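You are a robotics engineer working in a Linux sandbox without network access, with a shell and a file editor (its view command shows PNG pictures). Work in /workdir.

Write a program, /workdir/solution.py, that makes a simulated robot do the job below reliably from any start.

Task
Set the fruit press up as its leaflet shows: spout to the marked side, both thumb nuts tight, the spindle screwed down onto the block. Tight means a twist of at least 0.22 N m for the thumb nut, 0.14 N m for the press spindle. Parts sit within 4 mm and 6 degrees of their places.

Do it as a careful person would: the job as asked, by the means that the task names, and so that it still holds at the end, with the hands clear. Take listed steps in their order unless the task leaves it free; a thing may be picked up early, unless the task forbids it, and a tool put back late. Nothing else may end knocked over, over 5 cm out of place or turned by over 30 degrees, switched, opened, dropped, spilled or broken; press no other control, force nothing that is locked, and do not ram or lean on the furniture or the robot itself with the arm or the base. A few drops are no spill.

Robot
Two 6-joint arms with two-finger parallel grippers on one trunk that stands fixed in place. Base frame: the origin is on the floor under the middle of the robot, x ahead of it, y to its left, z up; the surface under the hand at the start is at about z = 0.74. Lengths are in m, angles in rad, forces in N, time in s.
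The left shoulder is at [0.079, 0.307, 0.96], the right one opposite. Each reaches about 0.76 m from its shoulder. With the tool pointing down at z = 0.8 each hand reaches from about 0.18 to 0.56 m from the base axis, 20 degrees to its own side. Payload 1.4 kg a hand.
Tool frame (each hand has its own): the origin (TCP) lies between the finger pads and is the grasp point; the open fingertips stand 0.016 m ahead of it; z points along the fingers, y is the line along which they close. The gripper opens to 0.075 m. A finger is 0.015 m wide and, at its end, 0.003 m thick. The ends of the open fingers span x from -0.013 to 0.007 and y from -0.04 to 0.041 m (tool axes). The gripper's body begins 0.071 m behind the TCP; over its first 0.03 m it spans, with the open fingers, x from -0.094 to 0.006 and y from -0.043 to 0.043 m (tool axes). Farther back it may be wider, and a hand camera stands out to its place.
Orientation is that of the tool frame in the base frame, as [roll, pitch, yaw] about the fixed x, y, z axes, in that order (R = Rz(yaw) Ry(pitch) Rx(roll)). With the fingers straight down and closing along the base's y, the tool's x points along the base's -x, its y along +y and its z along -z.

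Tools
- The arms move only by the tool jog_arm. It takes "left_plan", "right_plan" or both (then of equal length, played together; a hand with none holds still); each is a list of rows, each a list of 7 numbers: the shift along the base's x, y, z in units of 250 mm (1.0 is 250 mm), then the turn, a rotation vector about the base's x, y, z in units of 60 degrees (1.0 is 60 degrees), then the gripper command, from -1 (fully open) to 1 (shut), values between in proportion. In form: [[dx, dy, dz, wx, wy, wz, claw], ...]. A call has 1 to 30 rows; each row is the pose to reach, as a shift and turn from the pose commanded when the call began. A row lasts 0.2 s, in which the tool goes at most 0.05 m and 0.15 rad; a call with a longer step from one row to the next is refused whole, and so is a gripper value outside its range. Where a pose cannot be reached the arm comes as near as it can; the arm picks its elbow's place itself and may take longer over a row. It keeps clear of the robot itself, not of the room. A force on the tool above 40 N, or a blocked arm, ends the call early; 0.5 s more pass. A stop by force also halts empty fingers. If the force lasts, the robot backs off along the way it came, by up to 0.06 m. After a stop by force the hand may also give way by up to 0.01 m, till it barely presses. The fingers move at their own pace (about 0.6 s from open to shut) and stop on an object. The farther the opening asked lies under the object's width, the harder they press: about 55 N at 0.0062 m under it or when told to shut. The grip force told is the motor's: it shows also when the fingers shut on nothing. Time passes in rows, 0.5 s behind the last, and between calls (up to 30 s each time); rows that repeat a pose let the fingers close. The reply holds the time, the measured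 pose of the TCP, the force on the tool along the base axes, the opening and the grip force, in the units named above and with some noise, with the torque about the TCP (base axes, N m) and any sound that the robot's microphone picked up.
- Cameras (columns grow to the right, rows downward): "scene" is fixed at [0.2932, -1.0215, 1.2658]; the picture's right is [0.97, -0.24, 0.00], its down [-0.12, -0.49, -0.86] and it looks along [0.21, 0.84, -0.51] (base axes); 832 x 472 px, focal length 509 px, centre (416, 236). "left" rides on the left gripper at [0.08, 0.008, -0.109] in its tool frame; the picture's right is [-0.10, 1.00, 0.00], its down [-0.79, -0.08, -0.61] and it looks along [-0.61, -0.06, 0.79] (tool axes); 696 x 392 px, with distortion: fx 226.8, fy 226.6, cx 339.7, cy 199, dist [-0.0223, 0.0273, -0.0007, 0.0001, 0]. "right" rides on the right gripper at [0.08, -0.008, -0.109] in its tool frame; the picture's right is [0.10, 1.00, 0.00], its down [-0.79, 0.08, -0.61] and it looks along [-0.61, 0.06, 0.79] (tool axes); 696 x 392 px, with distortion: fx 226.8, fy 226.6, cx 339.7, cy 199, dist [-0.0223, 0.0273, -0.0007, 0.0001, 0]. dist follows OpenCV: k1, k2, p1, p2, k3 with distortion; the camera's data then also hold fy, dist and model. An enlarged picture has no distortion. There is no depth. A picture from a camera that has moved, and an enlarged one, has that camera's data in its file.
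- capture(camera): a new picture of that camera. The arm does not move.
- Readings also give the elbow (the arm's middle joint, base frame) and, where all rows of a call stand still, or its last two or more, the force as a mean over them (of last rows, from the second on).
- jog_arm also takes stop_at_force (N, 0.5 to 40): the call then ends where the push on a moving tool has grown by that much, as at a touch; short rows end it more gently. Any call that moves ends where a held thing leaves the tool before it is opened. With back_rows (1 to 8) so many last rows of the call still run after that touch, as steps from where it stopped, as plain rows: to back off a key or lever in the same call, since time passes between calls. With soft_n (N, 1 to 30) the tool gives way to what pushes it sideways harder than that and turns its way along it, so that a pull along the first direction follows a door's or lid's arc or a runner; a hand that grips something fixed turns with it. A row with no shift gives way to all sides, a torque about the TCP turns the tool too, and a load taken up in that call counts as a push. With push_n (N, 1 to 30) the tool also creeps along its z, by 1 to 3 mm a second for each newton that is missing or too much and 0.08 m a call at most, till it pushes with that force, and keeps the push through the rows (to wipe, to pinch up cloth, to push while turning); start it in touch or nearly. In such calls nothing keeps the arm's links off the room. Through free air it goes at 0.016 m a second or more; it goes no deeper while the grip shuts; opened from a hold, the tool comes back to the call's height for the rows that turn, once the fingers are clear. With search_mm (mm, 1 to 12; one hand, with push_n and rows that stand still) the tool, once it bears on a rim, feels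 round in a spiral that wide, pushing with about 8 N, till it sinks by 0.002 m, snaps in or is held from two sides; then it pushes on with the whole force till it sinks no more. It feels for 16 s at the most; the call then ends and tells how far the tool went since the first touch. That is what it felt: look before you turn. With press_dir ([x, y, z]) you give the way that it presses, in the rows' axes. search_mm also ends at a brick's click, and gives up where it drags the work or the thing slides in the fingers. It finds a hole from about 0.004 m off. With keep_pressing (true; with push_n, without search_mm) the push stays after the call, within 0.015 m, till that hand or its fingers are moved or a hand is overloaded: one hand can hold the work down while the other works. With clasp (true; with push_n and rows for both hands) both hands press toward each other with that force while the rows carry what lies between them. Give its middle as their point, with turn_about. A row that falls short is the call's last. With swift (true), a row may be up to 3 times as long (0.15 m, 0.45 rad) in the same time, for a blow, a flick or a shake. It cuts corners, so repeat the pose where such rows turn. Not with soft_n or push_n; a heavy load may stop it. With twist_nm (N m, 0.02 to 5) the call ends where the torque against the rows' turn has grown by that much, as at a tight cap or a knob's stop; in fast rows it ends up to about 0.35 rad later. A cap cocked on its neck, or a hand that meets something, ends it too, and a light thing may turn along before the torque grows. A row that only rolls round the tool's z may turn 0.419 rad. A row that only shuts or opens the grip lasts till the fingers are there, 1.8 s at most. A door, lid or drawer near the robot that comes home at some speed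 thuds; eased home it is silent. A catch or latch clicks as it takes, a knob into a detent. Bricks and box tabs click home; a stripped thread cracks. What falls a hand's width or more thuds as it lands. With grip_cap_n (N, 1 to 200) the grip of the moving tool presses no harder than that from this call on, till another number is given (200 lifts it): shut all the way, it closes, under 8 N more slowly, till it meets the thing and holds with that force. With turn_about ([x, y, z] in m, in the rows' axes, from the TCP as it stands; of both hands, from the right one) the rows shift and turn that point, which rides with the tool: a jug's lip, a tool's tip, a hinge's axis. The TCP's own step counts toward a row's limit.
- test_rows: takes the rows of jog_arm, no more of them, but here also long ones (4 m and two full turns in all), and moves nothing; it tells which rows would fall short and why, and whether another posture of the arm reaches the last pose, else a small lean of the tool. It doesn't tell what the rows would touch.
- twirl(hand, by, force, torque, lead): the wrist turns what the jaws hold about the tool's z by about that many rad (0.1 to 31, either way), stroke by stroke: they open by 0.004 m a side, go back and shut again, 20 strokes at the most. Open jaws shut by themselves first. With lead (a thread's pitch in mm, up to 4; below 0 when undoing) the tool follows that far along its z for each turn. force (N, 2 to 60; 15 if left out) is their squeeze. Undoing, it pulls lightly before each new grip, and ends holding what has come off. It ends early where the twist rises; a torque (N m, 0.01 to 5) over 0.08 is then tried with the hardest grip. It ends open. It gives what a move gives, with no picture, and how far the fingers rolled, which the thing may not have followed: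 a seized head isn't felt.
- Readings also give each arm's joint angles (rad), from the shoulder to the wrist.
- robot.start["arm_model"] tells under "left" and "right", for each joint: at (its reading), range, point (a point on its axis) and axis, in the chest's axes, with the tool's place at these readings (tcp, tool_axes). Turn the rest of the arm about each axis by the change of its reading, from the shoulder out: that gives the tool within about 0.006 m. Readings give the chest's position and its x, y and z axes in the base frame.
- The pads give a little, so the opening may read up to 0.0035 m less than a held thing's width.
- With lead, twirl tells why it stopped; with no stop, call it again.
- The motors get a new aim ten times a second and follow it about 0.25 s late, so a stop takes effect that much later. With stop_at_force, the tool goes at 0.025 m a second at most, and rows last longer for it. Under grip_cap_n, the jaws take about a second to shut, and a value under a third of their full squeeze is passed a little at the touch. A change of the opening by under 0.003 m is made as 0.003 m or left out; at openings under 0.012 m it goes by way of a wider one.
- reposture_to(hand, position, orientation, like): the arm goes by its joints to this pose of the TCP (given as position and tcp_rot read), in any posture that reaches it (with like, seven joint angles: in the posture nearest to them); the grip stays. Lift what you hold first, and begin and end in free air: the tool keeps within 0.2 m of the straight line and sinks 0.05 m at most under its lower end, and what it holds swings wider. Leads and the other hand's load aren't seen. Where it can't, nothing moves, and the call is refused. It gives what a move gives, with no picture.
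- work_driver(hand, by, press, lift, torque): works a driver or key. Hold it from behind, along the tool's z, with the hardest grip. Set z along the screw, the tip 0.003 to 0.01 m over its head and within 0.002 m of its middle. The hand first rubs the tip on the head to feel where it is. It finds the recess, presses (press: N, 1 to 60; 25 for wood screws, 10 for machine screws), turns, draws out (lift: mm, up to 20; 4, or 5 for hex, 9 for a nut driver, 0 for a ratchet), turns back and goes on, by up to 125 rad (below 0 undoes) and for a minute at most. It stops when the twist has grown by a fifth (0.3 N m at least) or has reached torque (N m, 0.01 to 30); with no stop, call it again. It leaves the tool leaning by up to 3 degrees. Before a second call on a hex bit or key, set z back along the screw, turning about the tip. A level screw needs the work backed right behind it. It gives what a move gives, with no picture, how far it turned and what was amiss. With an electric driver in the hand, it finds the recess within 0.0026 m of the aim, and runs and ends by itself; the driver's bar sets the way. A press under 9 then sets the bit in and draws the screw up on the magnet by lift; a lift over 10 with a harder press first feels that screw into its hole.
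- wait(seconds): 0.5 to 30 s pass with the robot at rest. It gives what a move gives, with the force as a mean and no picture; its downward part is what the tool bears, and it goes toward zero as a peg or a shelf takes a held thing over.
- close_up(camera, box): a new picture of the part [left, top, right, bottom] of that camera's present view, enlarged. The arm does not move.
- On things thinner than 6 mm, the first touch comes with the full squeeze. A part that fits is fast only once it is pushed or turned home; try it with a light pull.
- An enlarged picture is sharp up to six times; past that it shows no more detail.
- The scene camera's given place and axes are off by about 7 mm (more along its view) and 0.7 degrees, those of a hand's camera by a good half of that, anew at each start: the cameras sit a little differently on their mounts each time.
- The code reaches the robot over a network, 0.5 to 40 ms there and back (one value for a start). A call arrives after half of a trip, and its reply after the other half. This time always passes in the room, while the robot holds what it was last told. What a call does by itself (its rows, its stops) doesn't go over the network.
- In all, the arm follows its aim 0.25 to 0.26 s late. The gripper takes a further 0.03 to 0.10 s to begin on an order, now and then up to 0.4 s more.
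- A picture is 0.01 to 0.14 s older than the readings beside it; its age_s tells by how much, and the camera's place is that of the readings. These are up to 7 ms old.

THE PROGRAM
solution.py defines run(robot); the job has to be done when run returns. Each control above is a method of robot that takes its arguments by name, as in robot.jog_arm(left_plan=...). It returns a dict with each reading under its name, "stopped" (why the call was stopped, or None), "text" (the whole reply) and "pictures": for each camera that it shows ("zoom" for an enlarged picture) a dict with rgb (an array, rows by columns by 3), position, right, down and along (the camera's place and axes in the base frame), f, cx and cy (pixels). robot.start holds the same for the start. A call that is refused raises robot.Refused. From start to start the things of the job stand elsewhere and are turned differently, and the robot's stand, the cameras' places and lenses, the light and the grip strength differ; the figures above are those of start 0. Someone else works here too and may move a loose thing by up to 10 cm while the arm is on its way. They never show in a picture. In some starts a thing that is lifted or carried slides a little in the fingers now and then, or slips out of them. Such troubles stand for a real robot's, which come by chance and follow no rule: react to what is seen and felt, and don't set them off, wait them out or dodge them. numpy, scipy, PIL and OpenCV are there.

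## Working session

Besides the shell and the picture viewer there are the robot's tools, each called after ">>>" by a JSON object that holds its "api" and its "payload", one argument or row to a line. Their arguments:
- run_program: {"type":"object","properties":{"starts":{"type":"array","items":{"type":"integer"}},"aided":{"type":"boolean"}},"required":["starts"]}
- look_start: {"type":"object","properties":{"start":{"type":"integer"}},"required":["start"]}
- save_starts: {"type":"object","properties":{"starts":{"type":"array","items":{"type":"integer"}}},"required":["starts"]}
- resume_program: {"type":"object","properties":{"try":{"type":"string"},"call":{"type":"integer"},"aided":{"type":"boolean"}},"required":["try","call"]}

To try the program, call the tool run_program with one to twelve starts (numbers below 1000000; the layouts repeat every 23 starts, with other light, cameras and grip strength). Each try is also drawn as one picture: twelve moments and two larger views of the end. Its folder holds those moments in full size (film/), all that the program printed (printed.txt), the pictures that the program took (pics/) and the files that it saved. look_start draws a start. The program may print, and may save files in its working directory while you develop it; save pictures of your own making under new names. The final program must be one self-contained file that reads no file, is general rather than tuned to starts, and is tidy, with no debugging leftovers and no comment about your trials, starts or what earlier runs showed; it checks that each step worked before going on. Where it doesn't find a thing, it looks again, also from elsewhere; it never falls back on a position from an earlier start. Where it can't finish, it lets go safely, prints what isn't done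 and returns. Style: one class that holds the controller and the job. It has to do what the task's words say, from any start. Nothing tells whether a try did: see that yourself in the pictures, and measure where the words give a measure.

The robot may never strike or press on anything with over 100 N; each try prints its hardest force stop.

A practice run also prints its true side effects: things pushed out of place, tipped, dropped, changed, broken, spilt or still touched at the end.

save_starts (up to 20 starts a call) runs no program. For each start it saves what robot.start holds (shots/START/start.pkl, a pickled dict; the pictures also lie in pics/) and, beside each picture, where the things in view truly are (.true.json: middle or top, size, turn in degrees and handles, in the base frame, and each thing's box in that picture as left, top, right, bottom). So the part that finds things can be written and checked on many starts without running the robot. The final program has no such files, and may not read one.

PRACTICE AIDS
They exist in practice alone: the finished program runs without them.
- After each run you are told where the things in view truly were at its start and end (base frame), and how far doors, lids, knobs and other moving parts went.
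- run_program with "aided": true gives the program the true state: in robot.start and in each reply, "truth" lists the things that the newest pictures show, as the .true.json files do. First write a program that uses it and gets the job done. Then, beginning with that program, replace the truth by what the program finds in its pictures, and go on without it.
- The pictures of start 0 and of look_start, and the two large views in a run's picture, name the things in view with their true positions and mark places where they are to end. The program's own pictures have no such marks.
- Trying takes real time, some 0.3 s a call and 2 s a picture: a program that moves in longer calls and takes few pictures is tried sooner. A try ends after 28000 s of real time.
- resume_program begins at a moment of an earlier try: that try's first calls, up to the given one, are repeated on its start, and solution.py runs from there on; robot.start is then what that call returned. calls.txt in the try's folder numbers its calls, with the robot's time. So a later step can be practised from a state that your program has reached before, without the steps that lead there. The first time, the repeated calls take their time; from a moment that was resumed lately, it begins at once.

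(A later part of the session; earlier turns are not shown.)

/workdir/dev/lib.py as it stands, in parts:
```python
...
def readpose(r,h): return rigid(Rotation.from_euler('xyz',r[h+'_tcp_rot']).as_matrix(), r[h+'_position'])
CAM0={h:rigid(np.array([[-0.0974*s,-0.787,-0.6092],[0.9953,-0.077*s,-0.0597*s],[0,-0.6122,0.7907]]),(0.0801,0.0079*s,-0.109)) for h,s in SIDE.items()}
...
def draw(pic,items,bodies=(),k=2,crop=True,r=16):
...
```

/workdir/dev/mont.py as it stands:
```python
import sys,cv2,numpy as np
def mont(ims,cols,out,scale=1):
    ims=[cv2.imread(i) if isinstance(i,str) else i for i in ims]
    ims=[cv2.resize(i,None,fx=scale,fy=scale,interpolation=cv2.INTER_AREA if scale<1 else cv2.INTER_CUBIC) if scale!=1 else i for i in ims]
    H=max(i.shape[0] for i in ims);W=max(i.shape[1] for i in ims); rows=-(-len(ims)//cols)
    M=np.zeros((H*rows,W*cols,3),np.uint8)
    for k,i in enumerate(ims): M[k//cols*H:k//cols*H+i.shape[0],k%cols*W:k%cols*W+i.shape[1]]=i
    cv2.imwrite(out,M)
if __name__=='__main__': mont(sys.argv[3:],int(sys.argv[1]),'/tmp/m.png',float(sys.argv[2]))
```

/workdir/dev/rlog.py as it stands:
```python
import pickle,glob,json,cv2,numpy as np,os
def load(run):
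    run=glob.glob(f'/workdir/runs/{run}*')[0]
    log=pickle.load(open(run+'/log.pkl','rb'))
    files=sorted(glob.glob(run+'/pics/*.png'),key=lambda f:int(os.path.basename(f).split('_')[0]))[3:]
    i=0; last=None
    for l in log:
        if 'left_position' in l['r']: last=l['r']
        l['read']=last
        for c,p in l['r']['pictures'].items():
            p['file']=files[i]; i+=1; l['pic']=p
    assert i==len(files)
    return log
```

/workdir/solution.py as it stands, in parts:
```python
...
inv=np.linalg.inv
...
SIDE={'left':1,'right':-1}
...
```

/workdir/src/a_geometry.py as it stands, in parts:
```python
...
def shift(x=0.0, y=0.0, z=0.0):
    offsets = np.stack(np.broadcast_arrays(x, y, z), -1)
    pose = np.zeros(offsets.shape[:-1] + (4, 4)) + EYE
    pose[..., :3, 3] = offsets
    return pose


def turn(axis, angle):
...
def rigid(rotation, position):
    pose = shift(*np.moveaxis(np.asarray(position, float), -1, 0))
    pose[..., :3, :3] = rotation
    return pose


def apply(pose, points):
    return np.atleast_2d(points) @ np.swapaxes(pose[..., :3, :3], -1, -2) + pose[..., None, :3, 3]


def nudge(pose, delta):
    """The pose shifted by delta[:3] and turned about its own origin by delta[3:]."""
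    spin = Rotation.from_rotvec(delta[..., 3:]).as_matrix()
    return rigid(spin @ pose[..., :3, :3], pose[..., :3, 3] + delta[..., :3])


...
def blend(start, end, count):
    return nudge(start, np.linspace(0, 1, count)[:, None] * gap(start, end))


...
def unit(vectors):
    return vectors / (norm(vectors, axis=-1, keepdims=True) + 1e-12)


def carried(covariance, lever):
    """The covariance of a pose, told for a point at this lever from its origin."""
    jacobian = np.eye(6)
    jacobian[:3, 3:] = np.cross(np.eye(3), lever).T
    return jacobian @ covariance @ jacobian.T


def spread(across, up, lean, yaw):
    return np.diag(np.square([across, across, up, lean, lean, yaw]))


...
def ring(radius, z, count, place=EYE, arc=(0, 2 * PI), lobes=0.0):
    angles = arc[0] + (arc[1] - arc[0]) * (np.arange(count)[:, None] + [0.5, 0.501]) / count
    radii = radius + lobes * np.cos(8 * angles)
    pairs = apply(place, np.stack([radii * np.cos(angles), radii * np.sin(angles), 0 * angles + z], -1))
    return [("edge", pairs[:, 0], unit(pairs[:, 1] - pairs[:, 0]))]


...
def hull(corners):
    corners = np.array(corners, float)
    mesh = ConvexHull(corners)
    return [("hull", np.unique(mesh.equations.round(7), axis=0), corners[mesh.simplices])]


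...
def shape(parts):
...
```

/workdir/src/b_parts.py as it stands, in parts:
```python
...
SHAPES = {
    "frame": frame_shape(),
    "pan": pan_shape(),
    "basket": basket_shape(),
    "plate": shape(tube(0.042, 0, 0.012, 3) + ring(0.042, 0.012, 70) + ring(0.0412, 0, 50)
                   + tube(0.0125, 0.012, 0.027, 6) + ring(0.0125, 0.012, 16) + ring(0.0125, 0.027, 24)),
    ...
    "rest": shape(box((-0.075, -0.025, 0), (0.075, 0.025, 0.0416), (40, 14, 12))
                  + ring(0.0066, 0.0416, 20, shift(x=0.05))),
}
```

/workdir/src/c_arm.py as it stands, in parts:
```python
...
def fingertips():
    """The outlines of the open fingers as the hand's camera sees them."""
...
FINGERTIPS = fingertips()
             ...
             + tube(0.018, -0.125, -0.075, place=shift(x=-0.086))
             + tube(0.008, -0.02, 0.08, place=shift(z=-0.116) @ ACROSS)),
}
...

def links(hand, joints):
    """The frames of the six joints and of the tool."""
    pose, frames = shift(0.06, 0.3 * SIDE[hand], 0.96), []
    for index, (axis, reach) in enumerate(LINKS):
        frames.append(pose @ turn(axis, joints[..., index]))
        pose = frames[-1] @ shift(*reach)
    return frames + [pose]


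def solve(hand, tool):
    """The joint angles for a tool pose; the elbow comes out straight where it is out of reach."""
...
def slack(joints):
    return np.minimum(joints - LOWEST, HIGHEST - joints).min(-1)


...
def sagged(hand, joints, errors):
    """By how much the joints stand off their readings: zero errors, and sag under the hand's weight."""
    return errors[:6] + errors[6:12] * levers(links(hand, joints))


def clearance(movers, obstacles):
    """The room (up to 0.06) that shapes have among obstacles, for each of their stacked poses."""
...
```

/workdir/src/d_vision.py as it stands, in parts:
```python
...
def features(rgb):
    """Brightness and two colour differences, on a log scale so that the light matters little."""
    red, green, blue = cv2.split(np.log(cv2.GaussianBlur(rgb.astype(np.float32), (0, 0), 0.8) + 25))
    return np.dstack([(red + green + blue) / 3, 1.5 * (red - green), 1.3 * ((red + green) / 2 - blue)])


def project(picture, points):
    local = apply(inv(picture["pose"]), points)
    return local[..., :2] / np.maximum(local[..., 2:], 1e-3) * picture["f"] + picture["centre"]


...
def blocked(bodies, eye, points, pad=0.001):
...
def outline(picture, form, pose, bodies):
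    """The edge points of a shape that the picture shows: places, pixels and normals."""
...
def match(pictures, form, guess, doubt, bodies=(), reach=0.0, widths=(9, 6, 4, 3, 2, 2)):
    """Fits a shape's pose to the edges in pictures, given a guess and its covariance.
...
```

```bash
cd /workdir; cat > src/f_hands.py <<'E'
MARGIN = 0.02
ROW_UNITS = np.repeat([0.25, PI / 3], 3)
EFFORT = np.array([0.5, 0.4, 0.35, 0.25, 0.2, 0.25])
ERROR_SPREAD = np.array([0.03] * 6 + [0.001, 0.04, 0.05, 0.15, 0.15, 0.15] + [0.008] * 3)


class Press:
    """The controller of both arms and the job of setting the press up."""

    def __init__(self, robot):
        self.robot, self.reading = robot, robot.start
        self.random = np.random.default_rng(0)
        self.places, self.sights = {}, []
        self.held = dict.fromkeys(SIDE)
        self.gape = dict.fromkeys(SIDE, FULL_GAPE)
        self.errors = {hand: np.zeros(len(ERROR_SPREAD)) for hand in SIDE}
        self.lenses = {hand: robot.start["pictures"][hand] for hand in SIDE}
        self.mounts = {hand: inv(self.read_pose(hand)) @ camera_pose(self.lenses[hand]) for hand in SIDE}

    # Where the arms are.

    def read_pose(self, hand):
        spin = Rotation.from_euler("xyz", self.reading[hand + "_tcp_rot"])
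        return rigid(spin.as_matrix(), self.reading[hand + "_position"])

    def joints(self, hand):
        read = solve(hand, self.read_pose(hand))
        return read + sagged(hand, read, self.errors[hand])

    def orders(self, hand, joints):
        """The readings at which the joints truly stand at these angles."""
        errors = self.errors[hand]
        return joints - sagged(hand, joints - sagged(hand, joints, errors), errors)

    def tool(self, hand):
        return links(hand, self.joints(hand))[-1]

    def mount(self, hand):
        return nudge(EYE, np.r_[0, 0, 0, self.errors[hand][12:]]) @ self.mounts[hand]

    def arm(self, hand, joints=None, gape=None, load=None):
        """The shapes and poses of an arm and of what it holds."""
        frames = links(hand, self.joints(hand) if joints is None else joints)
        gape = self.reading[hand + "_grip_width"] if gape is None else gape
        load = load or self.held[hand]
        bodies = [(form, frames[index]) for index, form in ARM_SHAPES.items()]
        bodies += [(form, frames[-1] @ shift(y=side * gape / 2)) for side, form in FINGERS.items()]
        bodies.append((CAMERA_SHAPE, frames[-1] @ self.mounts[hand]))
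        return bodies + ([(SHAPES[load[0]], frames[-1] @ load[1])] if load else [])

    def things(self, *without):
        bodies = [(SHAPES[name], pose) for name, pose in self.places.items() if name not in without]
        return bodies + [(TRUNK, EYE)]

    def reachable(self, hand, tools):
        """Joint angles for tool poses, and how far they stay from their limits."""
        joints = solve(hand, tools)
        return joints, slack(self.orders(hand, joints))

    # Moving.

    def play(self, hand, path, gapes=None, **options):
        """Sends an arm through joint angles, one row each. Tells why it stopped, if it did."""
        poses = links(hand, self.orders(hand, path))[-1]
        gapes = np.broadcast_to(self.gape[hand] if gapes is None else gapes, len(poses))
        for first in range(0, len(poses), 30):
            part = slice(first, first + 30)
            rows = np.c_[gap(self.read_pose(hand), poses[part]) / ROW_UNITS, 1 - 2 * gapes[part] / FULL_GAPE]
            self.gape[hand] = gapes[part][-1]
            self.reading = self.robot.jog_arm(**{hand + "_plan": rows.tolist()}, **options)
            if self.reading["stopped"]:
                return self.reading["stopped"]
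        return None

    def paced(self, hand, corners, pace):
        """Rows along a path of joint angles, easing in and out."""
        fine = np.vstack([np.linspace(a, b, 30) for a, b in zip(corners, corners[1:])])
        tools = links(hand, fine)[-1]
        steps = gap(tools[:-1], tools[1:])
        rows = np.max([norm(steps[:, :3], axis=1) / 0.04, norm(steps[:, 3:], axis=1) / 0.125,
                       abs(np.diff(fine, axis=0)).max(1) / 0.2], 0)
        rows = np.r_[0, np.cumsum(rows + 1e-9)] / pace
        count = np.arange(1, int(rows[-1]) + 4)
        marks = np.cumsum(np.minimum(np.minimum(count, count[::-1]), 2.5))
        return np.stack([np.interp(marks / marks[-1] * rows[-1], rows, column) for column in fine.T], -1)

    def glide(self, hand, goal, pace=0.4, **options):
        """Moves the tool in a straight line."""
        corners = solve(hand, blend(self.tool(hand), goal, 8))
        return self.play(hand, self.paced(hand, corners, pace), **options)

    def settle(self, hand, goal, tolerance=0.0006):
        """Takes up what friction has left between the tool and its goal."""
        for _ in range(5):
            miss = gap(self.tool(hand), goal)
            if norm(miss[:3]) < tolerance and norm(miss[3:]) < 15 * tolerance:
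                return
            if norm(miss[:3]) > 0.004 or norm(miss[3:]) > 0.04:
                self.glide(hand, goal, 0.2)
            else:
                self.play(hand, solve(hand, goal)[None])

    def jaws(self, hand, gape, **options):
        self.play(hand, np.tile(self.joints(hand), (2, 1)), gape, **options)
        return self.reading[hand + "_grip_width"]

    def waypoints(self, hand, ends):
        """Poses to pass through on a way: above and short of its ends, and scattered about."""
        axis = shift(0.06, 0.3 * SIDE[hand])
        tools = []
        for end in inv(axis) @ links(hand, ends)[-1]:
            bearing, out = np.arctan2(end[1, 3], end[0, 3]), np.hypot(end[0, 3], end[1, 3])
            level = turn("z", -bearing) @ end
            back, up = (grid.ravel() for grid in np.meshgrid([0, 0.04, 0.09, 0.15], [0.02, 0.05, 0.09, 0.14, 0.2]))
            tools.append(turn("z", bearing) @ shift(x=-back, z=up) @ level)
            swing, reach, height, twist = self.random.uniform((-1, 0.2, 0.82, -0.8), (1, 0.5, 1.08, 0.8), (70, 4)).T
            twisted = rigid((turn("z", twist) @ level)[:, :3, :3], np.tile(level[:3, 3], (70, 1)))
            tools.append(turn("z", bearing + swing) @ shift(x=reach - out, z=height - end[2, 3]) @ twisted)
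        joints, free = self.reachable(hand, axis @ np.vstack(tools))
        return joints[free > 0.02]

    def route(self, hand, goal, margin=MARGIN):
        """Joint angles to pass through to a goal, clear of everything, or None."""
        obstacles = self.things() + self.arm(OTHER[hand])
        gape = max(self.gape[hand], self.reading[hand + "_grip_width"])
        ends = np.array([self.joints(hand), goal])
        rooms = clearance(self.arm(hand, ends, gape), obstacles)
        tips = links(hand, ends)[-1][:, :3, 3]

        def fits(joints):
            bodies = self.arm(hand, joints, gape)
            away = norm(bodies[2][1][:, None, :3, 3] - tips, axis=2)
            need = np.minimum(np.minimum(0.8 * rooms, rooms) - 0.002 + 0.06 * away, margin).min(1)
            upright = not self.held[hand] or self.held[hand][0] == "spindle" or bodies[-1][1][:, 2, 2] > upright_limit
            return (clearance(bodies, obstacles) >= need) & upright

        def passable(a, b):
            return fits(np.linspace(a, b, int(norm((b - a) * EFFORT) / 0.011) + 3)).all()

        upright_limit = self.arm(hand, ends)[-1][1][:, 2, 2].min() - 0.04
        if passable(*ends):
            return ends
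        nodes = self.waypoints(hand, ends)
        nodes = np.vstack([ends, nodes[fits(nodes)]])
        lengths = norm((nodes[:, None] - nodes) * EFFORT, axis=2) ** 1.1 + 0.02
        checked = set()
        for _ in range(200):
            total, previous = dijkstra(lengths, indices=1, return_predecessors=True)
            if np.isinf(total[0]):
                break
            path = [0]
            while path[-1] != 1:
                path.append(previous[path[-1]])
            for a, b in zip(path, path[1:]):
                if (a, b) not in checked and not passable(nodes[a], nodes[b]):
                    lengths[a, b] = lengths[b, a] = 0
                    break
                checked.add((a, b))
            else:
                return nodes[path]
        return None

    def travel(self, hand, goal, margin=MARGIN):
        """Takes an arm to joint angles. Tells whether it got there."""
        corners = self.route(hand, goal, margin)
        if corners is None:
            return False
        rows = self.paced(hand, corners, 0.75 if self.held[hand] else 1.0)
        return not self.play(hand, np.vstack([rows, goal]))

    def park(self, hand):
        goal = np.array([0.15 * SIDE[hand], -0.55, 2.05, 1.35, 0, 0])
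        return abs(self.joints(hand) - goal).max() < 0.1 or self.travel(hand, goal)
E
cat > src/g_sight.py <<'E'
    # Seeing.

    def picture(self, hand, point=None, radius=None):
        """A picture of a hand's camera, enlarged around a point if one is given."""
        lens, pose = self.lenses[hand], self.tool(hand) @ self.mount(hand)
        size = np.array(lens["rgb"].shape[1::-1])
        middle, half = size / 2, size / 2
        if point is not None:
            local = apply(inv(pose), point)[0]
            depth = max(local[2], 0.02)
            half = half * np.clip(radius * lens["f"] * norm(local) / depth ** 2 / half[1], 1 / 6, 1)
            middle = np.clip(local[:2] / depth * lens["f"] + [lens["cx"], lens["cy"]], half, size - half)
        edges = np.r_[middle - half, middle + half].round().astype(int).tolist()
        shot = self.robot.close_up(camera=hand, box=edges)["pictures"]["zoom"]
        return dict(rgb=shot["rgb"], features=features(shot["rgb"]), f=shot["f"], pose=pose,
                    centre=np.array([shot["cx"], shot["cy"]]) - 0.5)

    def screens(self, hand, *without):
        """What may hide a thing from this hand's camera."""
        bodies = self.things(*without)
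        for side in SIDE:
            arm = self.arm(side)
            bodies += (arm[2:5] if side == hand else arm[:6]) + (arm[6:] if self.held[side] and self.held[side][0] not in without else [])
        return bodies

    def view(self, hand, name, pose, unlike=(), beside=(), margin=0.03):
        """Takes a hand's camera to where it sees a thing well, unlike the given eyes, and clear of beside."""
        form = SHAPES[name]
        point = apply(pose, form["middle"])[0]
        nearest = max(0.2, 2.2 * form["radius"])
        low, high = (nearest, -PI, 0.4, -0.5, 0.3, -0.4), (nearest + 0.25, PI, 1.35, 0.5, 0.5, 0.4)
        far, bearing, down, roll, up, aside = self.random.uniform(low, high, (5000, 6)).T
        cameras = (shift(*point) @ turn("z", bearing) @ turn("y", PI / 2 + down) @ turn("z", PI / 2 + roll)
                   @ shift(z=-far) @ turn("x", -up) @ turn("y", aside))
        joints, free = self.reachable(hand, cameras @ inv(self.mount(hand)))
        costs = norm((joints - self.joints(hand)) * EFFORT, axis=1) + 2 * far + 0.5 * abs(down - 0.85)
        for eye in unlike:
            costs += np.exp(-(1 - abs(unit(cameras[:, :3, 3] - point) @ unit(eye - point))) / 0.2)
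        order = np.flatnonzero(free > 0.08)
        order = order[np.argsort(costs[order])[:240]]
        others = self.things(name) + self.arm(OTHER[hand]) + list(beside)
        order = order[clearance(self.arm(hand, joints[order]), others + [(form, pose)]) > margin][:50]
        points = apply(pose, form["points"][::len(form["points"]) // 40])
        for index in order:
            costs[index] += 1.5 * blocked(others, cameras[index, :3, 3], points).mean()
        return any(self.travel(hand, joints[index]) for index in order[np.argsort(costs[order])[:4]])

    def find_fingers(self, hand):
        """Measures how the camera sits on its mount, from where it sees the open fingertips."""
        picture = self.picture(hand, apply(self.tool(hand), (0, 0, 0.006))[0], 0.036)
        picture["pose"] = self.mounts[hand]
        tips, _, score = match([picture], FINGERTIPS, EYE, spread(0.004, 0.004, 0.002, 0.002), reach=0.012)
        if score > 0.55:
            self.mounts[hand] = shift(*-tips[:3, 3]) @ self.mounts[hand]
        return score

    def sight(self, hand, doubt, reach):
        """Looks at the frame, and corrects the arms' readings by what is seen."""
        frame = self.places["frame"]
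        picture = self.picture(hand, apply(frame, (0, 0, 0.08))[0], 0.14)
        lever = frame[:3, 3] - picture["pose"][:3, 3]
        seen, covariance, score = match([picture], SHAPES["frame"], frame, carried(doubt, lever),
                                        self.screens(hand, "frame"), reach, (14, 9, 6, 4, 3, 2, 2))
        if score > 0.55:
            covariance = covariance + carried(spread(0.001, 0.001, 0.002, 0.002), lever)
            self.sights.append((hand, solve(hand, self.read_pose(hand)), inv(picture["pose"]) @ seen,
                                inv(np.linalg.cholesky(covariance))))
            self.calibrate()
        return score

    def calibrate(self):
        """Fits both arms' errors and the frame's place to all the sights of the frame."""
        frame, count = self.places["frame"], len(ERROR_SPREAD)
        groups = {hand: [np.array(column) for column in zip(*(s[1:] for s in self.sights if s[0] == hand))]
                  for hand in SIDE}

        def unpack(values):
            errors = dict(zip(SIDE, values[3:].reshape(2, count) * ERROR_SPREAD))
            return nudge(frame, np.r_[values[:2], 0, 0, 0, values[2]] * 0.1), errors

        def misses(values):
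            place, errors = unpack(values)
            result = [values]
            for hand in SIDE:
                if groups[hand]:
                    read, seen, weights = groups[hand]
                    tools = links(hand, read + sagged(hand, read, errors[hand]))[-1]
                    cameras = tools @ nudge(EYE, np.r_[0, 0, 0, errors[hand][12:]]) @ self.mounts[hand]
                    result.append((weights @ gap(place, cameras @ seen)[..., None]).ravel())
            return np.concatenate(result)

        start = np.r_[0, 0, 0, np.concatenate([self.errors[hand] / ERROR_SPREAD for hand in SIDE])]
        self.places["frame"], self.errors = unpack(least_squares(misses, start, loss="soft_l1", f_scale=2, max_nfev=12).x)
E
python - <<'E'
s=open('/workdir/src/d_vision.py').read()
s=s.replace('def project(picture','''def camera_pose(shot):
    axes = Rotation.from_matrix(np.array([shot["right"], shot["down"], shot["along"]], float).T)
    return rigid(axes.as_matrix(), shot["position"])


def project(picture''')
open('/workdir/src/d_vision.py','w').write(s)
s=open('/workdir/src/b_parts.py').read()
s=s.replace('''                  + ring(0.0066, 0.0416, 20, shift(x=0.05))),
}''','''                  + ring(0.0066, 0.0416, 20, shift(x=0.05))),
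    "leaflet": shape(hull([(x, y, z) for x in (-0.215, 0.215) for y, z in ((0, 0), (0.14, 0.265), (0.25, 0))])),
}
SHAPES["nut 1"] = SHAPES["nut 2"] = SHAPES["nut"]''')
open('/workdir/src/b_parts.py','w').write(s)
E
cat > dev/hook.py <<'E'


import pickle, time, traceback
np.set_printoptions(precision=4, suppress=True, linewidth=200)
NAMES={'slatted press basket':'basket','juice pan':'pan','pressing plate':'plate','packing block':'block','cross beam':'beam','thumb nut':'nut','spindle rest':'rest','press spindle':'spindle','press frame':'frame'}
def truepose(t):
    c=np.array(t['centre'],float); Y=turn('z',np.radians(t['yaw']))
    if t['name']=='press spindle': return shift(*c)@Y@turn('x',np.radians(t['tilt']))@shift(z=-.048)
    c[2]-=t['size'][2]/2
    if t['tilt']==0: c[2]=t['foot_top_z'][0]
    return shift(*c)@Y@shift(y=.016*(t['name']=='juice pan'))
class Spy:
    def __init__(s,robot):
        s.robot=robot; s.start=robot.start; s.Refused=robot.Refused; s.log=[]; s.tag=None; s.truth=robot.start.get('truth',[]); s.n=0; s.extra=None; s.t=0
    def __getattr__(s,name):
        def f(**k):
            t=time.time(); r=getattr(s.robot,name)(**k); s.n+=1
            e={a:b for a,b in r.items() if a!='pictures'}; e['pictures']={c:{a:b for a,b in p.items() if a!='rgb'} for c,p in r.get('pictures',{}).items()}
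            s.log.append(dict(n=s.n,name=name,tag=s.tag,args=k,r=e,real=time.time()-t,extra=s.extra() if s.extra and name=='close_up' else None))
            if r.get('truth'): s.truth=r['truth']
            if 'time_s' in r: s.t=r['time_s']
            if r.get('stopped'): print(f'  [{s.n}] stopped:',r['stopped'])
            for line in r.get('text','').split('\n'):
                if name!='close_up' and not line.startswith(('left_','right_','time_s','chest','truth')) and line.strip(): print(f'  [{s.n}] text:',line[:300])
            return r
        return f
    def save(s): pickle.dump(s.log,open('log.pkl','wb'))
def true_places(truth):
    out={}; k=0
    for t in truth:
        n=NAMES.get(t['name'])
        if n=='nut': k+=1; n=f'nut {k}'
        if n: out[n]=truepose(t)
    return out
def mm(g): return np.round(np.r_[g[:3]*1000,np.degrees(g[3:])],1).tolist()
E
cat > dev/build.sh <<'E'
#!/bin/bash
# build.sh [experiment]
cd /workdir; python - "$@" <<'P'
import glob,sys,os
out=''
for f in sorted(glob.glob('src/*.py')):
    s=open(f).read().rstrip('\n')+'\n'
    if len(sys.argv)>1 and f.endswith('z_run.py'): continue
    out+=('' if not out else '\n' if s.startswith('    ') else '\n\n')+s
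if len(sys.argv)>1:
    out+=open('dev/hook.py').read()
    for a in sys.argv[1:]: out+=open(f'dev/{a}.py').read()
open('solution.py','w').write(out); compile(out,'s','exec'); print(out.count('\n'),'lines')
P
E
chmod +x dev/build.sh
python - <<'E'
import json,glob
T={}
for n in range(20):
    d={}
    for c in ('scene','left','right'):
        for t in json.load(open(f'/workdir/shots/{n}/pics/000_{c}.true.json'))['things']: d[(t['name'],tuple(t['centre']))]=t
    T[n]=list(d.values()); print(n,len(d),sorted({k[0] for k in d}-{'slatted press basket','juice pan','pressing plate','packing block','cross beam','thumb nut','spindle rest','press spindle','press frame'}), sum(k[0] in {'slatted press basket','juice pan','pressing plate','packing block','cross beam','thumb nut','spindle rest','press spindle','press frame'} for k in d))
json.dump(T,open('/workdir/dev/truth.json','w'))
E
```

```text
0 11 ['clay seedling pot'] 10
1 10 [] 10
2 10 [] 10
3 10 [] 10
4 10 [] 10
5 10 [] 10
6 10 [] 10
7 10 [] 10
8 10 ['clay seedling pot'] 9
9 10 [] 10
10 10 [] 10
11 10 [] 10
12 10 [] 10
13 10 [] 10
14 10 [] 10
15 10 [] 10
16 10 [] 10
17 10 [] 10
18 10 [] 10
19 10 [] 10
```

```bash
cd /workdir; cat > dev/e4.py <<'E'
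def seed(p,spy):
    p.places=true_places(spy.truth); F=p.places['frame']
    p.places['leaflet']=F@shift(0.05,0.21,0)
    spy.extra=lambda: dict(places={k:v.copy() for k,v in p.places.items()},errors={h:p.errors[h].copy() for h in SIDE},mounts=dict(p.mounts),reading={k:v for k,v in p.reading.items() if k not in('pictures','text','arm_model')},held=dict(p.held))
def run(robot):
    spy=Spy(robot); p=Press(spy); seed(p,spy); true=dict(p.places); t0=time.time()
    try:
        for h in SIDE: print('park',p.park(h))
        for h,s in SIDE.items():
            spy.tag='fingers'; m0=p.mounts[h].copy()
            for b,q in ((1.2,(-.45,2.05,1.5)),(.7,(-.5,1.7,1.5)),(0,(-.5,1.7,1.5)),(-.7,(-.5,1.7,1.5)),(-.4,(-.45,2.05,1.5))):
                spy.tag='move'; ok=p.travel(h,np.array([b*s,*q,0,0]))
                spy.tag='survey'; p.picture(h)
                for box in ([0,0,348,196],[348,0,696,196]): spy.tag='tile'; spy.close_up(camera=h,box=box)
                spy.tag='fingers'; p.mounts[h]=m0.copy(); sc=p.find_fingers(h); print(h,ok,'fingers',round(sc,2),mm(gap(m0,p.mounts[h]))[:3])
            eyes=[]
            for k in range(6):
                spy.tag='move'; ok=p.view(h,'frame',p.places['frame'],eyes,margin=.05); eyes.append((p.tool(h)@p.mount(h))[:3,3])
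                spy.tag='frame'; T0=p.tool(h)
                sc=p.sight(h,spread(.01,.01,.05,.05) if k==0 else spread(.005,.005,.02,.02),.06 if k==0 else .025)
                print(h,k,ok,round(sc,2),eyes[-1],'shift',mm(gap(T0,p.tool(h))),'frame',mm(gap(true['frame'],p.places['frame'])))
                if k in(1,3,5):
                  cam=dict(pose=p.tool(h)@p.mount(h),f=226.8,centre=np.array([339.7,199]),rgb=np.zeros((392,696,1)))
                  for n,P in true.items():
                    if n in('frame','leaflet'): continue
                    if len(outline(cam,SHAPES[n],P,p.screens(h,n))[0])>.8*max(30,len(outline(cam,SHAPES[n],P,[])[0])):
                        spy.tag=n; p.picture(h,apply(P,SHAPES[n]['middle'])[0],SHAPES[n]['radius']+.012)
            print(p.errors[h]); spy.tag='move'; p.park(h)
        print('real',time.time()-t0,'sim',spy.t,'calls',spy.n,sum(l['real'] for l in spy.log))
    finally: spy.save()
E
dev/build.sh e4; cd dev; python -c "
from lib import *
for q in ([.15,-.55,2.05,1.35,0,0],[0,-.45,2.05,1.5,0,0],[0,-.5,1.7,1.5,0,0]):
    T=links('left',np.array(q))[-1]; print(T[:3,3],(T@CAM0['left'])[:3,3])"
```

```text
836 lines
[0.2074 0.3223 1.0194] [0.0994 0.3139 1.1008]
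[0.1778 0.3    1.0086] [0.0933 0.3079 1.1142]
[0.223  0.3    1.1003] [0.104  0.3079 1.1646]
```

>>> {"api": "run_program", "payload": {
  "starts": [1],
  "aided": true
}}

```text
start 1: the program ran to its end; ended at 72 s after 88 calls; force stops 0; side effects: none; picture: runs/006_start1/film.png
truly, at the start (base frame, m): juice pan middle [0.594, 0.182, 0.751], turned -115.0 degrees; slatted press basket middle [0.315, -0.275, 0.782], turned -157.0 degrees; pressing plate middle [0.391, 0.279, 0.754], turned -104.0 degrees; packing block middle [0.257, 0.062, 0.756], turned 93.0 degrees; cross beam middle [0.659, -0.235, 0.751], turned -84.0 degrees; thumb nut middle [0.331, -0.389, 0.793], turned -74.0 degrees; thumb nut middle [0.345, -0.437, 0.793], turned -74.0 degrees; press spindle middle [0.467, -0.442, 0.748], turned 36.0 degrees; press frame middle [0.495, -0.1, 0.833], turned -90.0 degrees; spindle rest middle [0.346, -0.442, 0.761], turned -74.0 degrees
truly, at the end (base frame, m): juice pan middle [0.594, 0.182, 0.751], turned -115.0 degrees; slatted press basket middle [0.315, -0.275, 0.782], turned -157.0 degrees; pressing plate middle [0.391, 0.279, 0.754], turned -104.0 degrees; packing block middle [0.257, 0.062, 0.756], turned 93.0 degrees; cross beam middle [0.659, -0.235, 0.751], turned -84.0 degrees; thumb nut middle [0.331, -0.389, 0.793], turned -74.0 degrees; thumb nut middle [0.345, -0.437, 0.793], turned -74.0 degrees; press spindle middle [0.467, -0.442, 0.748], turned 36.0 degrees; spindle rest middle [0.346, -0.442, 0.761], turned -74.0 degrees; press frame middle [0.495, -0.1, 0.833], turned -90.0 degrees
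's z of: [2.967, -1.047]
left 4 True 0.77 [ 0.1418 -0.0849  0.9917] shift [-1.4, 0.7, -1.0, 0.3, 0.3, -0.5] frame [-19.0, 2.0, 0.0, 0.0, 0.0, -0.5]
  [46] text: left joints allow a turn about the tool's z of: [2.443, -1.745]
left 5 True 0.81 [0.1348 0.0528 0.9888] shift [-1.0, 0.9, -0.8, -0.0, 0.2, -0.2] frame [-20.8, 2.5, 0.0, 0.0, 0.0, -0.6]
[-0.0007 -0.0031  0.0409  0.0567 -0.0072  0.0405 -0.      0.007   0.0114  0.0059  0.2207  0.     -0.0017 -0.0054  0.001 ]
  [50] text: left joints allow a turn about the tool's z of: [2.443, -2.269]
  [51] text: right joints allow a turn about the tool's z of: [1.222, -1.222]
right True fingers 0.79 [-5.3, 3.6, 4.3]
  [56] text: right joints allow a turn about the tool's z of: [1.396, -1.396]
right True fingers 0.59 [-1.3, 1.0, -3.9]
  [61] text: right joints allow a turn about the tool's z of: [1.571, -1.571]
right True fingers 0.59 [-4.4, 3.5, -0.2]
  [66] text: right joints allow a turn about the tool's z of: [1.571, -1.571]
right True fingers 0.79 [-5.3, 3.6, 4.2]
  [71] text: right joints allow a turn about the tool's z of: [1.222, -1.222]
right True fingers 0.59 [-1.5, 1.1, -4.1]
  [76] text: right joints allow a turn about the tool's z of: [2.269, -1.92]
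right 0 True 0.0 [ 0.2354 -0.2088  1.0936] shift [0.0, 0.0, 0.0, 0.0, 0.0, 0.0] frame [-20.8, 2.5, 0.0, 0.0, 0.0, -0.6]
  [78] text: right joints allow a turn about the tool's z of: [3.142, -1.047]
right 1 True 0.0 [ 0.4319 -0.3502  1.0837] shift [0.0, 0.0, 0.0, 0.0, 0.0, 0.0] frame [-20.8, 2.5, 0.0, 0.0, 0.0, -0.6]
  [80] text: right joints allow a turn about the tool's z of: [0.349, -0.873]
right 2 True 0.0 [0.3399 0.0173 1.1431] shift [0.0, 0.0, 0.0, 0.0, 0.0, 0.0] frame [-20.8, 2.5, 0.0, 0.0, 0.0, -0.6]
  [82] text: right joints allow a turn about the tool's z of: [0.524, -3.665]
right 3 True 0.0 [0.1844 0.0863 0.9887] shift [0.0, 0.0, 0.0, 0.0, 0.0, 0.0] frame [-20.8, 2.5, 0.0, 0.0, 0.0, -0.6]
  [84] text: right joints allow a turn about the tool's z of: [0.349, -3.84]
right 4 True 0.0 [0.2112 0.0945 0.9844] shift [0.0, 0.0, 0.0, 0.0, 0.0, 0.0] frame [-20.8, 2.5, 0.0, 0.0, 0.0, -0.6]
  [86] text: right joints allow a turn about the tool's z of: [0.175, -0.349]
right 5 True 0.0 [0.4005 0.0152 1.1828] shift [0.0, 0.0, 0.0, 0.0, 0.0, 0.0] frame [-20.8, 2.5, 0.0, 0.0, 0.0, -0.6]
[0. 0. 0. 0. 0. 0. 0. 0. 0. 0. 0. 0. 0. 0. 0.]
  [88] text: right joints allow a turn about the tool's z of: [2.443, -2.443]
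real 70.18532538414001 sim 72.0 calls 88 67.5154459476471
```

```bash
cd /workdir; grep -v text: runs/006_start1/printed.txt | head -14; cd dev; python - <<'E'
from lib import *
L=load('006'); ps=[l for l in L if l['tag']=='fingers' and 'pic' in l]
mont([l['pic']['file'] for l in ps],5,'/tmp/m.png',.4); print([l['args']['box'] for l in ps][::5])
ps=[l for l in L if l['tag']=='survey' and 'pic' in l]
mont([cv2.imread(l['pic']['file'])[::-1,::-1].copy() for l in ps][:9],3,'/tmp/m2.png',.65)
E
```

```text
park True
park True
left True fingers 0.72 [0.7, 0.5, 0.1]
left True fingers 0.71 [0.8, 0.5, 0.3]
left True fingers 0.73 [0.8, 0.5, 0.4]
left True fingers 0.72 [0.7, 0.5, 0.5]
left True fingers 0.72 [0.7, 0.5, 0.3]
left 0 True 0.75 [0.3049 0.1212 1.0586] shift [-4.5, 6.9, -23.4, 3.3, 2.7, 0.1] frame [-6.6, -6.4, 0.0, 0.0, 0.0, 0.9]
left 1 True 0.8 [ 0.2212 -0.1282  1.0689] shift [-3.6, 7.7, 2.5, 1.6, 0.4, -1.3] frame [-14.7, -1.1, 0.0, 0.0, 0.0, -0.1]
left 2 True 0.75 [0.5525 0.1896 1.0552] shift [-2.9, 0.7, 1.5, 0.2, 0.2, -0.1] frame [-15.8, 1.1, 0.0, 0.0, 0.0, -0.2]
left 3 True 0.77 [0.5482 0.2295 1.0025] shift [-0.8, 0.0, 0.8, 0.0, 0.1, 0.0] frame [-16.4, 2.0, 0.0, 0.0, 0.0, -0.1]
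left 4 True 0.77 [ 0.1418 -0.0849  0.9917] shift [-1.4, 0.7, -1.0, 0.3, 0.3, -0.5] frame [-19.0, 2.0, 0.0, 0.0, 0.0, -0.5]
left 5 True 0.81 [0.1348 0.0528 0.9888] shift [-1.0, 0.9, -0.8, -0.0, 0.2, -0.2] frame [-20.8, 2.5, 0.0, 0.0, 0.0, -0.6]
[-0.0007 -0.0031  0.0409  0.0567 -0.0072  0.0405 -0.      0.007   0.0114  0.0059  0.2207  0.     -0.0017 -0.0054  0.001 ]
[[239, 130, 446, 247], [237, 130, 444, 246]]
```

View /tmp/m.png

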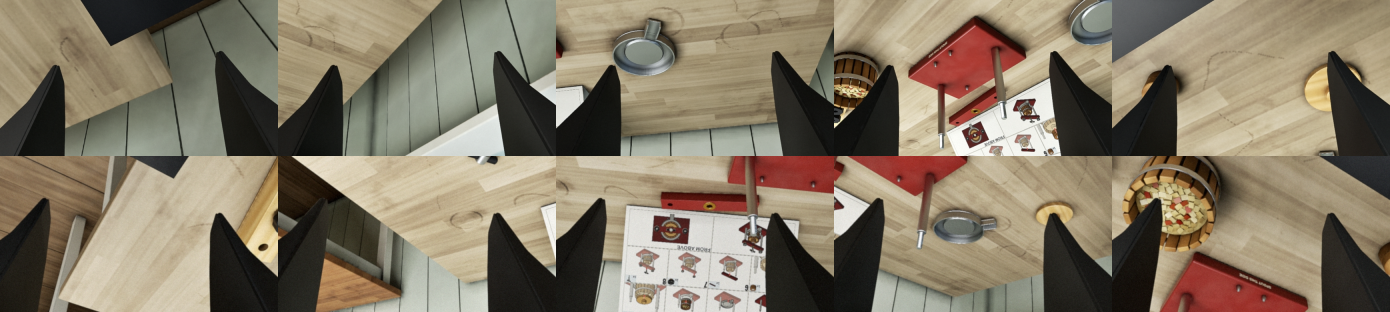

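View /tmp/m2.png

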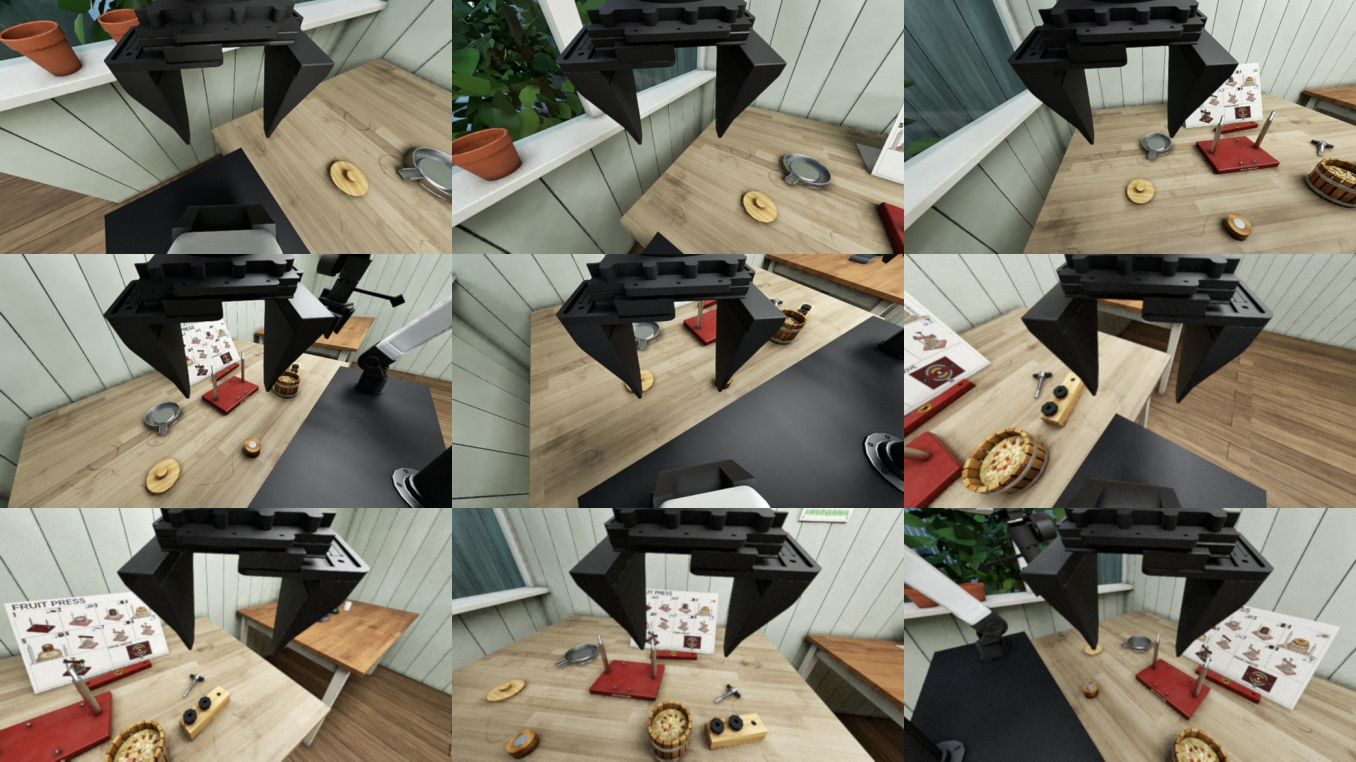

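```bash
cd /workdir; sed -i 's/tube(0.008, -0.02, 0.08, place=shift(z=-0.116) @ ACROSS))/tube(0.008, -0.02, 0.065, place=shift(z=-0.116) @ ACROSS))/' src/c_arm.py; cd dev; cat >> lib.py <<'E'
def spypic(l):
    p=dict(l['pic']); p['rgb']=cv2.imread(p['file'])[...,::-1].copy(); p['features']=features(p['rgb']); p['hand']=h=l['args']['camera']
    p['centre']=np.array([p['cx'],p['cy']])-.5; p['x']=x=l['extra']; p['tag']=l['tag']; p['n']=l['n']; p['truth']=l['r'].get('truth')
    p['q']=solve(h,readpose(x['reading'],h)); e=x['errors'][h]
    p['tool']=links(h,p['q']+sagged(h,p['q'],e))[-1]; p['pose']=p['tool']@nudge(EYE,np.r_[0,0,0,e[-3:]])@x['mounts'][h]
    return p
exec(open('/workdir/dev/hook.py').read())
E
python - <<'E'
from lib import *
L=load('006'); ps=[spypic(l) for l in L if l['tag']=='fingers' and 'pic' in l]
for p in ps:
    p['pose']=CAM0[p['hand']]
    T,c,s=match([p],FINGERTIPS,EYE,spread(.004,.004,.002,.002),reach=.012,widths=(30,18,10,6,4,3,2)); print(p['hand'],mm(gap(EYE,T)),round(s,2),np.sqrt(np.diag(c))*1000)
mont([draw(p,[(FINGERTIPS,T)],k=1.5,crop=False)],1,'/tmp/m.png')
E
```

```text
left [-0.9, 1.1, -0.1, -0.0, -0.0, 0.0] 0.71 [0.1169 0.0746 0.3436 1.7732 1.9585 1.9272]
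left [-1.0, 1.1, -0.3, -0.0, -0.0, 0.0] 0.7 [0.1147 0.0742 0.3654 1.785  1.964  1.9481]
left [-1.0, 1.1, -0.5, 0.0, -0.0, -0.0] 0.73 [0.1106 0.0726 0.3304 1.7899 1.95   1.9243]
left [-0.9, 1.1, -0.4, -0.0, -0.0, 0.0] 0.71 [0.1179 0.0747 0.3451 1.7676 1.9607 1.9336]
left [-0.9, 1.1, -0.2, -0.0, -0.0, 0.0] 0.71 [0.1175 0.075  0.3587 1.7661 1.9665 1.9435]
right [4.0, -3.1, -5.8, 0.0, -0.0, -0.0] 0.49 [0.1096 0.0743 0.2935 1.7488 1.9146 1.8615]
right [1.4, -1.0, 1.6, -0.0, 0.0, -0.0] 0.39 [0.1401 0.0921 0.3661 1.7483 1.9029 1.8312]
right [2.2, -3.9, -2.9, 0.0, -0.0, -0.0] 0.43 [0.1253 0.079  0.3162 1.7472 1.9021 1.8137]
right [5.5, -3.2, -4.4, 0.0, -0.0, -0.0] 0.78 [0.0951 0.0708 0.2931 1.7999 1.9337 1.8614]
right [1.7, -0.8, 2.7, 0.1, -0.0, -0.0] 0.55 [0.1276 0.0872 0.4199 1.8212 1.9388 1.9066]
```

```bash
cd /workdir; python - <<'E'
import re
s=open('src/g_sight.py').read()
old=s[s.index('        picture["pose"] = self.mounts[hand]'):s.index('    def sight(')]
new='''        picture["pose"] = mount = self.mounts[hand]
        guesses = shift(*np.outer(mount[:3, 2], np.linspace(-0.009, 0.009, 7)))
        tips, _, score = max((match([picture], FINGERTIPS, guess, spread(0.004, 0.004, 0.002, 0.002), reach=0.012)
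                              for guess in guesses), key=lambda fit: fit[2])
        if score > 0.62:
            self.mounts[hand] = shift(*-tips[:3, 3]) @ mount
        return score

'''
open('src/g_sight.py','w').write(s.replace(old,new))
s=open('src/f_hands.py').read()
s=s.replace('{hand: inv(self.read_pose(hand)) @ camera_pose(self.lenses[hand]) for hand in SIDE}','{hand: camera_mount(hand) for hand in SIDE}')
open('src/f_hands.py','w').write(s)
s=open('src/d_vision.py').read()
s=s[:s.index('def camera_pose')]+s[s.index('def project(picture'):]
open('src/d_vision.py','w').write(s)
s=open('src/c_arm.py').read()
s=s.replace('def links(hand','''def camera_mount(hand):
    return turn("z", 0.0976 * SIDE[hand]) @ shift(x=0.0805, z=-0.109) @ turn("y", -0.6588) @ turn("z", PI / 2)


def links(hand''')
open('src/c_arm.py','w').write(s)
s=open('dev/hook.py').read()
s=s.replace("'chest','truth'))","'chest','truth','left joints','right joints'))")
s+='''_print=print; _out=[]
def print(*a,**k):
    _out.append(' '.join(str(x) for x in a))
def flush(tail=0):
    open('dev.txt','w').write('\\n'.join(_out)+'\\n')
    for l in (_out[-tail:] if tail else []): _print(l[:200])
'''
open('dev/hook.py','w').write(s)
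s=open('dev/lib.py').read()
s=s.replace("exec(open('/workdir/dev/hook.py').read())","exec(open('/workdir/dev/hook.py').read().split('_print=print')[0])")
open('dev/lib.py','w').write(s)
s=open('dev/e4.py').read()
s=s.replace("finally: spy.save()","finally: spy.save(); flush()")
s=s.replace("((1.2,(-.45,2.05,1.5)),(.7,(-.5,1.7,1.5)),(0,(-.5,1.7,1.5)),(-.7,(-.5,1.7,1.5)),(-.4,(-.45,2.05,1.5)))","((.7,(-.5,1.7,1.5)),(0,(-.5,1.7,1.5)),(-.7,(-.5,1.7,1.5)),(0,(0.,1.35,1.5)))")
s=s.replace("for k in range(6):","for k in range(8):").replace("if k in(1,3,5):","if k>0:")
s=s.replace("            print(p.errors[h]);","""            for n in (('pan','plate','block') if h=='left' else ('basket','beam','nut 1','spindle')):
                spy.tag='move'; p.view(h,n,true[n],margin=.035); cam=dict(pose=p.tool(h)@p.mount(h),f=226.8,centre=np.array([339.7,199]),rgb=np.zeros((392,696,1)))
                for m,P in true.items():
                    if m!='leaflet' and len(outline(cam,SHAPES[m],P,p.screens(h,m))[0])>.7*max(30,len(outline(cam,SHAPES[m],P,[])[0])):
                        spy.tag=m; p.picture(h,apply(P,SHAPES[m]['middle'])[0],SHAPES[m]['radius']+.012)
            print(p.errors[h]);""")
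open('dev/e4.py','w').write(s)
E
dev/build.sh e4; cd dev; python - <<'E'
from lib import *
for h in SIDE: print(gap(CAM0[h],camera_mount(h)))
L=load('006'); ps=[spypic(l) for l in L if l['tag']=='fingers' and 'pic' in l]
for p in ps:
    p['pose']=m=CAM0[p['hand']]
    T,c,s=max((match([p],FINGERTIPS,g,spread(.004,.004,.002,.002),reach=.012) for g in shift(*np.outer(m[:3,2],np.linspace(-.009,.009,7)))),key=lambda f:f[2]); print(p['hand'],mm(gap(EYE,T)),round(s,2))
E
```

```text
848 lines
[ 0.     -0.0001  0.     -0.     -0.      0.    ]
[ 0.      0.0001  0.      0.     -0.     -0.    ]
left [-0.9, 1.1, -0.2, -0.0, -0.0, 0.0] 0.72
left [-1.0, 1.1, -0.2, -0.0, -0.0, 0.0] 0.7
left [-1.0, 1.1, -0.4, -0.0, -0.1, 0.0] 0.72
left [-0.9, 1.1, -0.4, -0.0, -0.0, 0.0] 0.71
left [-1.0, 1.1, -0.4, -0.0, -0.0, 0.0] 0.71
right [5.5, -3.1, -4.4, -0.0, -0.0, 0.0] 0.79
right [5.6, -3.2, -4.0, -0.0, -0.0, 0.0] 0.76
right [5.4, -3.2, -4.6, -0.0, -0.0, -0.0] 0.79
right [5.5, -3.1, -4.3, 0.0, -0.0, -0.0] 0.79
right [5.7, -3.2, -4.0, -0.0, -0.0, 0.0] 0.76
```

>>> {"api": "run_program", "payload": {
  "starts": [1,2,3,4],
  "aided": true
}}

```text
start 1: the program ran to its end; ended at 103 s after 156 calls; force stops 0; side effects: none; picture: runs/007_start1/film.png
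truly, at the start (base frame, m): juice pan middle [0.594, 0.182, 0.751], turned -115.0 degrees; slatted press basket middle [0.315, -0.275, 0.782], turned -157.0 degrees; pressing plate middle [0.391, 0.279, 0.754], turned -104.0 degrees; packing block middle [0.257, 0.062, 0.756], turned 93.0 degrees; cross beam middle [0.659, -0.235, 0.751], turned -84.0 degrees; thumb nut middle [0.331, -0.389, 0.793], turned -74.0 degrees; thumb nut middle [0.345, -0.437, 0.793], turned -74.0 degrees; press spindle middle [0.467, -0.442, 0.748], turned 36.0 degrees; press frame middle [0.495, -0.1, 0.833], turned -90.0 degrees; spindle rest middle [0.346, -0.442, 0.761], turned -74.0 degrees
truly, at the end (base frame, m): juice pan middle [0.594, 0.182, 0.751], turned -115.0 degrees; slatted press basket middle [0.315, -0.275, 0.782], turned -157.0 degrees; pressing plate middle [0.391, 0.279, 0.754], turned -104.0 degrees; packing block middle [0.257, 0.062, 0.756], turned 93.0 degrees; cross beam middle [0.659, -0.235, 0.751], turned -84.0 degrees; thumb nut middle [0.331, -0.389, 0.793], turned -74.0 degrees; thumb nut middle [0.345, -0.437, 0.793], turned -74.0 degrees; press spindle middle [0.467, -0.442, 0.748], turned 36.0 degrees; spindle rest middle [0.346, -0.442, 0.761], turned -74.0 degrees; press frame middle [0.495, -0.1, 0.833], turned -90.0 degrees

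start 2: the program ran to its end; ended at 105 s after 155 calls; force stops 0; side effects: none; picture: runs/007_start2/film.png
truly, at the start (base frame, m): juice pan middle [0.582, 0.252, 0.751], turned 44.0 degrees; slatted press basket middle [0.541, -0.216, 0.782], turned 11.0 degrees; pressing plate middle [0.505, 0.474, 0.754], turned -31.0 degrees; packing block middle [0.344, 0.115, 0.756], turned 156.0 degrees; cross beam middle [0.309, -0.531, 0.751], turned -163.0 degrees; thumb nut middle [0.362, -0.27, 0.793], turned -83.0 degrees; thumb nut middle [0.368, -0.319, 0.793], turned -83.0 degrees; press spindle middle [0.493, -0.414, 0.748], turned 34.0 degrees; spindle rest middle [0.369, -0.324, 0.761], turned -83.0 degrees; press frame middle [0.495, 0.0, 0.833], turned -90.0 degrees
truly, at the end (base frame, m): juice pan middle [0.582, 0.252, 0.751], turned 44.0 degrees; slatted press basket middle [0.541, -0.216, 0.782], turned 11.0 degrees; pressing plate middle [0.505, 0.474, 0.754], turned -31.0 degrees; packing block middle [0.344, 0.115, 0.756], turned 156.0 degrees; cross beam middle [0.309, -0.531, 0.751], turned -163.0 degrees; thumb nut middle [0.362, -0.27, 0.793], turned -83.0 degrees; thumb nut middle [0.368, -0.319, 0.793], turned -83.0 degrees; press spindle middle [0.493, -0.414, 0.748], turned 34.0 degrees; spindle rest middle [0.369, -0.324, 0.761], turned -83.0 degrees

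start 3: the program ran to its end; ended at 102 s after 159 calls; force stops 0; side effects: none; picture: runs/007_start3/film.png
truly, at the start (base frame, m): juice pan middle [0.295, 0.297, 0.751], turned 125.0 degrees; slatted press basket middle [0.572, -0.16, 0.782], turned -126.0 degrees; pressing plate middle [0.453, 0.484, 0.754], turned -131.0 degrees; packing block middle [0.704, 0.29, 0.756], turned 38.0 degrees; cross beam middle [0.603, -0.337, 0.751], turned 173.0 degrees; thumb nut middle [0.346, -0.253, 0.793], turned -75.0 degrees; thumb nut middle [0.359, -0.302, 0.793], turned -75.0 degrees; press spindle middle [0.252, -0.03, 0.748], turned -115.0 degrees; spindle rest middle [0.36, -0.306, 0.761], turned -75.0 degrees; press frame middle [0.495, 0.05, 0.833], turned -90.0 degrees
truly, at the end (base frame, m): juice pan middle [0.295, 0.297, 0.751], turned 125.0 degrees; slatted press basket middle [0.572, -0.16, 0.782], turned -126.0 degrees; pressing plate middle [0.453, 0.484, 0.754], turned -131.0 degrees; packing block middle [0.704, 0.29, 0.756], turned 38.0 degrees; cross beam middle [0.603, -0.337, 0.751], turned 173.0 degrees; thumb nut middle [0.346, -0.253, 0.793], turned -75.0 degrees; thumb nut middle [0.359, -0.302, 0.793], turned -75.0 degrees; press spindle middle [0.252, -0.03, 0.748], turned -115.0 degrees; spindle rest middle [0.36, -0.306, 0.761], turned -75.0 degrees

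start 4: the program ran to its end; ended at 100 s after 169 calls; force stops 0; side effects: none; picture: runs/007_start4/film.png
truly, at the start (base frame, m): juice pan middle [0.544, 0.128, 0.751], turned -102.0 degrees; slatted press basket middle [0.403, -0.308, 0.782], turned -73.0 degrees; pressing plate middle [0.465, 0.358, 0.754], turned 38.0 degrees; packing block middle [0.389, 0.068, 0.756], turned 151.0 degrees; cross beam middle [0.621, -0.428, 0.751], turned 65.0 degrees; thumb nut middle [0.488, -0.434, 0.793], turned -87.0 degrees; thumb nut middle [0.49, -0.484, 0.793], turned -87.0 degrees; press spindle middle [0.344, -0.46, 0.748], turned 156.0 degrees; press frame middle [0.495, -0.1, 0.833], turned -90.0 degrees; spindle rest middle [0.49, -0.489, 0.761], turned -87.0 degrees
truly, at the end (base frame, m): juice pan middle [0.544, 0.128, 0.751], turned -102.0 degrees; slatted press basket middle [0.403, -0.308, 0.782], turned -73.0 degrees; pressing plate middle [0.465, 0.358, 0.754], turned 38.0 degrees; packing block middle [0.389, 0.068, 0.756], turned 151.0 degrees; cross beam middle [0.621, -0.428, 0.751], turned 65.0 degrees; thumb nut middle [0.488, -0.434, 0.793], turned -87.0 degrees; thumb nut middle [0.49, -0.484, 0.793], turned -87.0 degrees; press spindle middle [0.344, -0.46, 0.748], turned 156.0 degrees; spindle rest middle [0.49, -0.489, 0.761], turned -87.0 degrees; press frame middle [0.495, -0.1, 0.833], turned -90.0 degrees
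```

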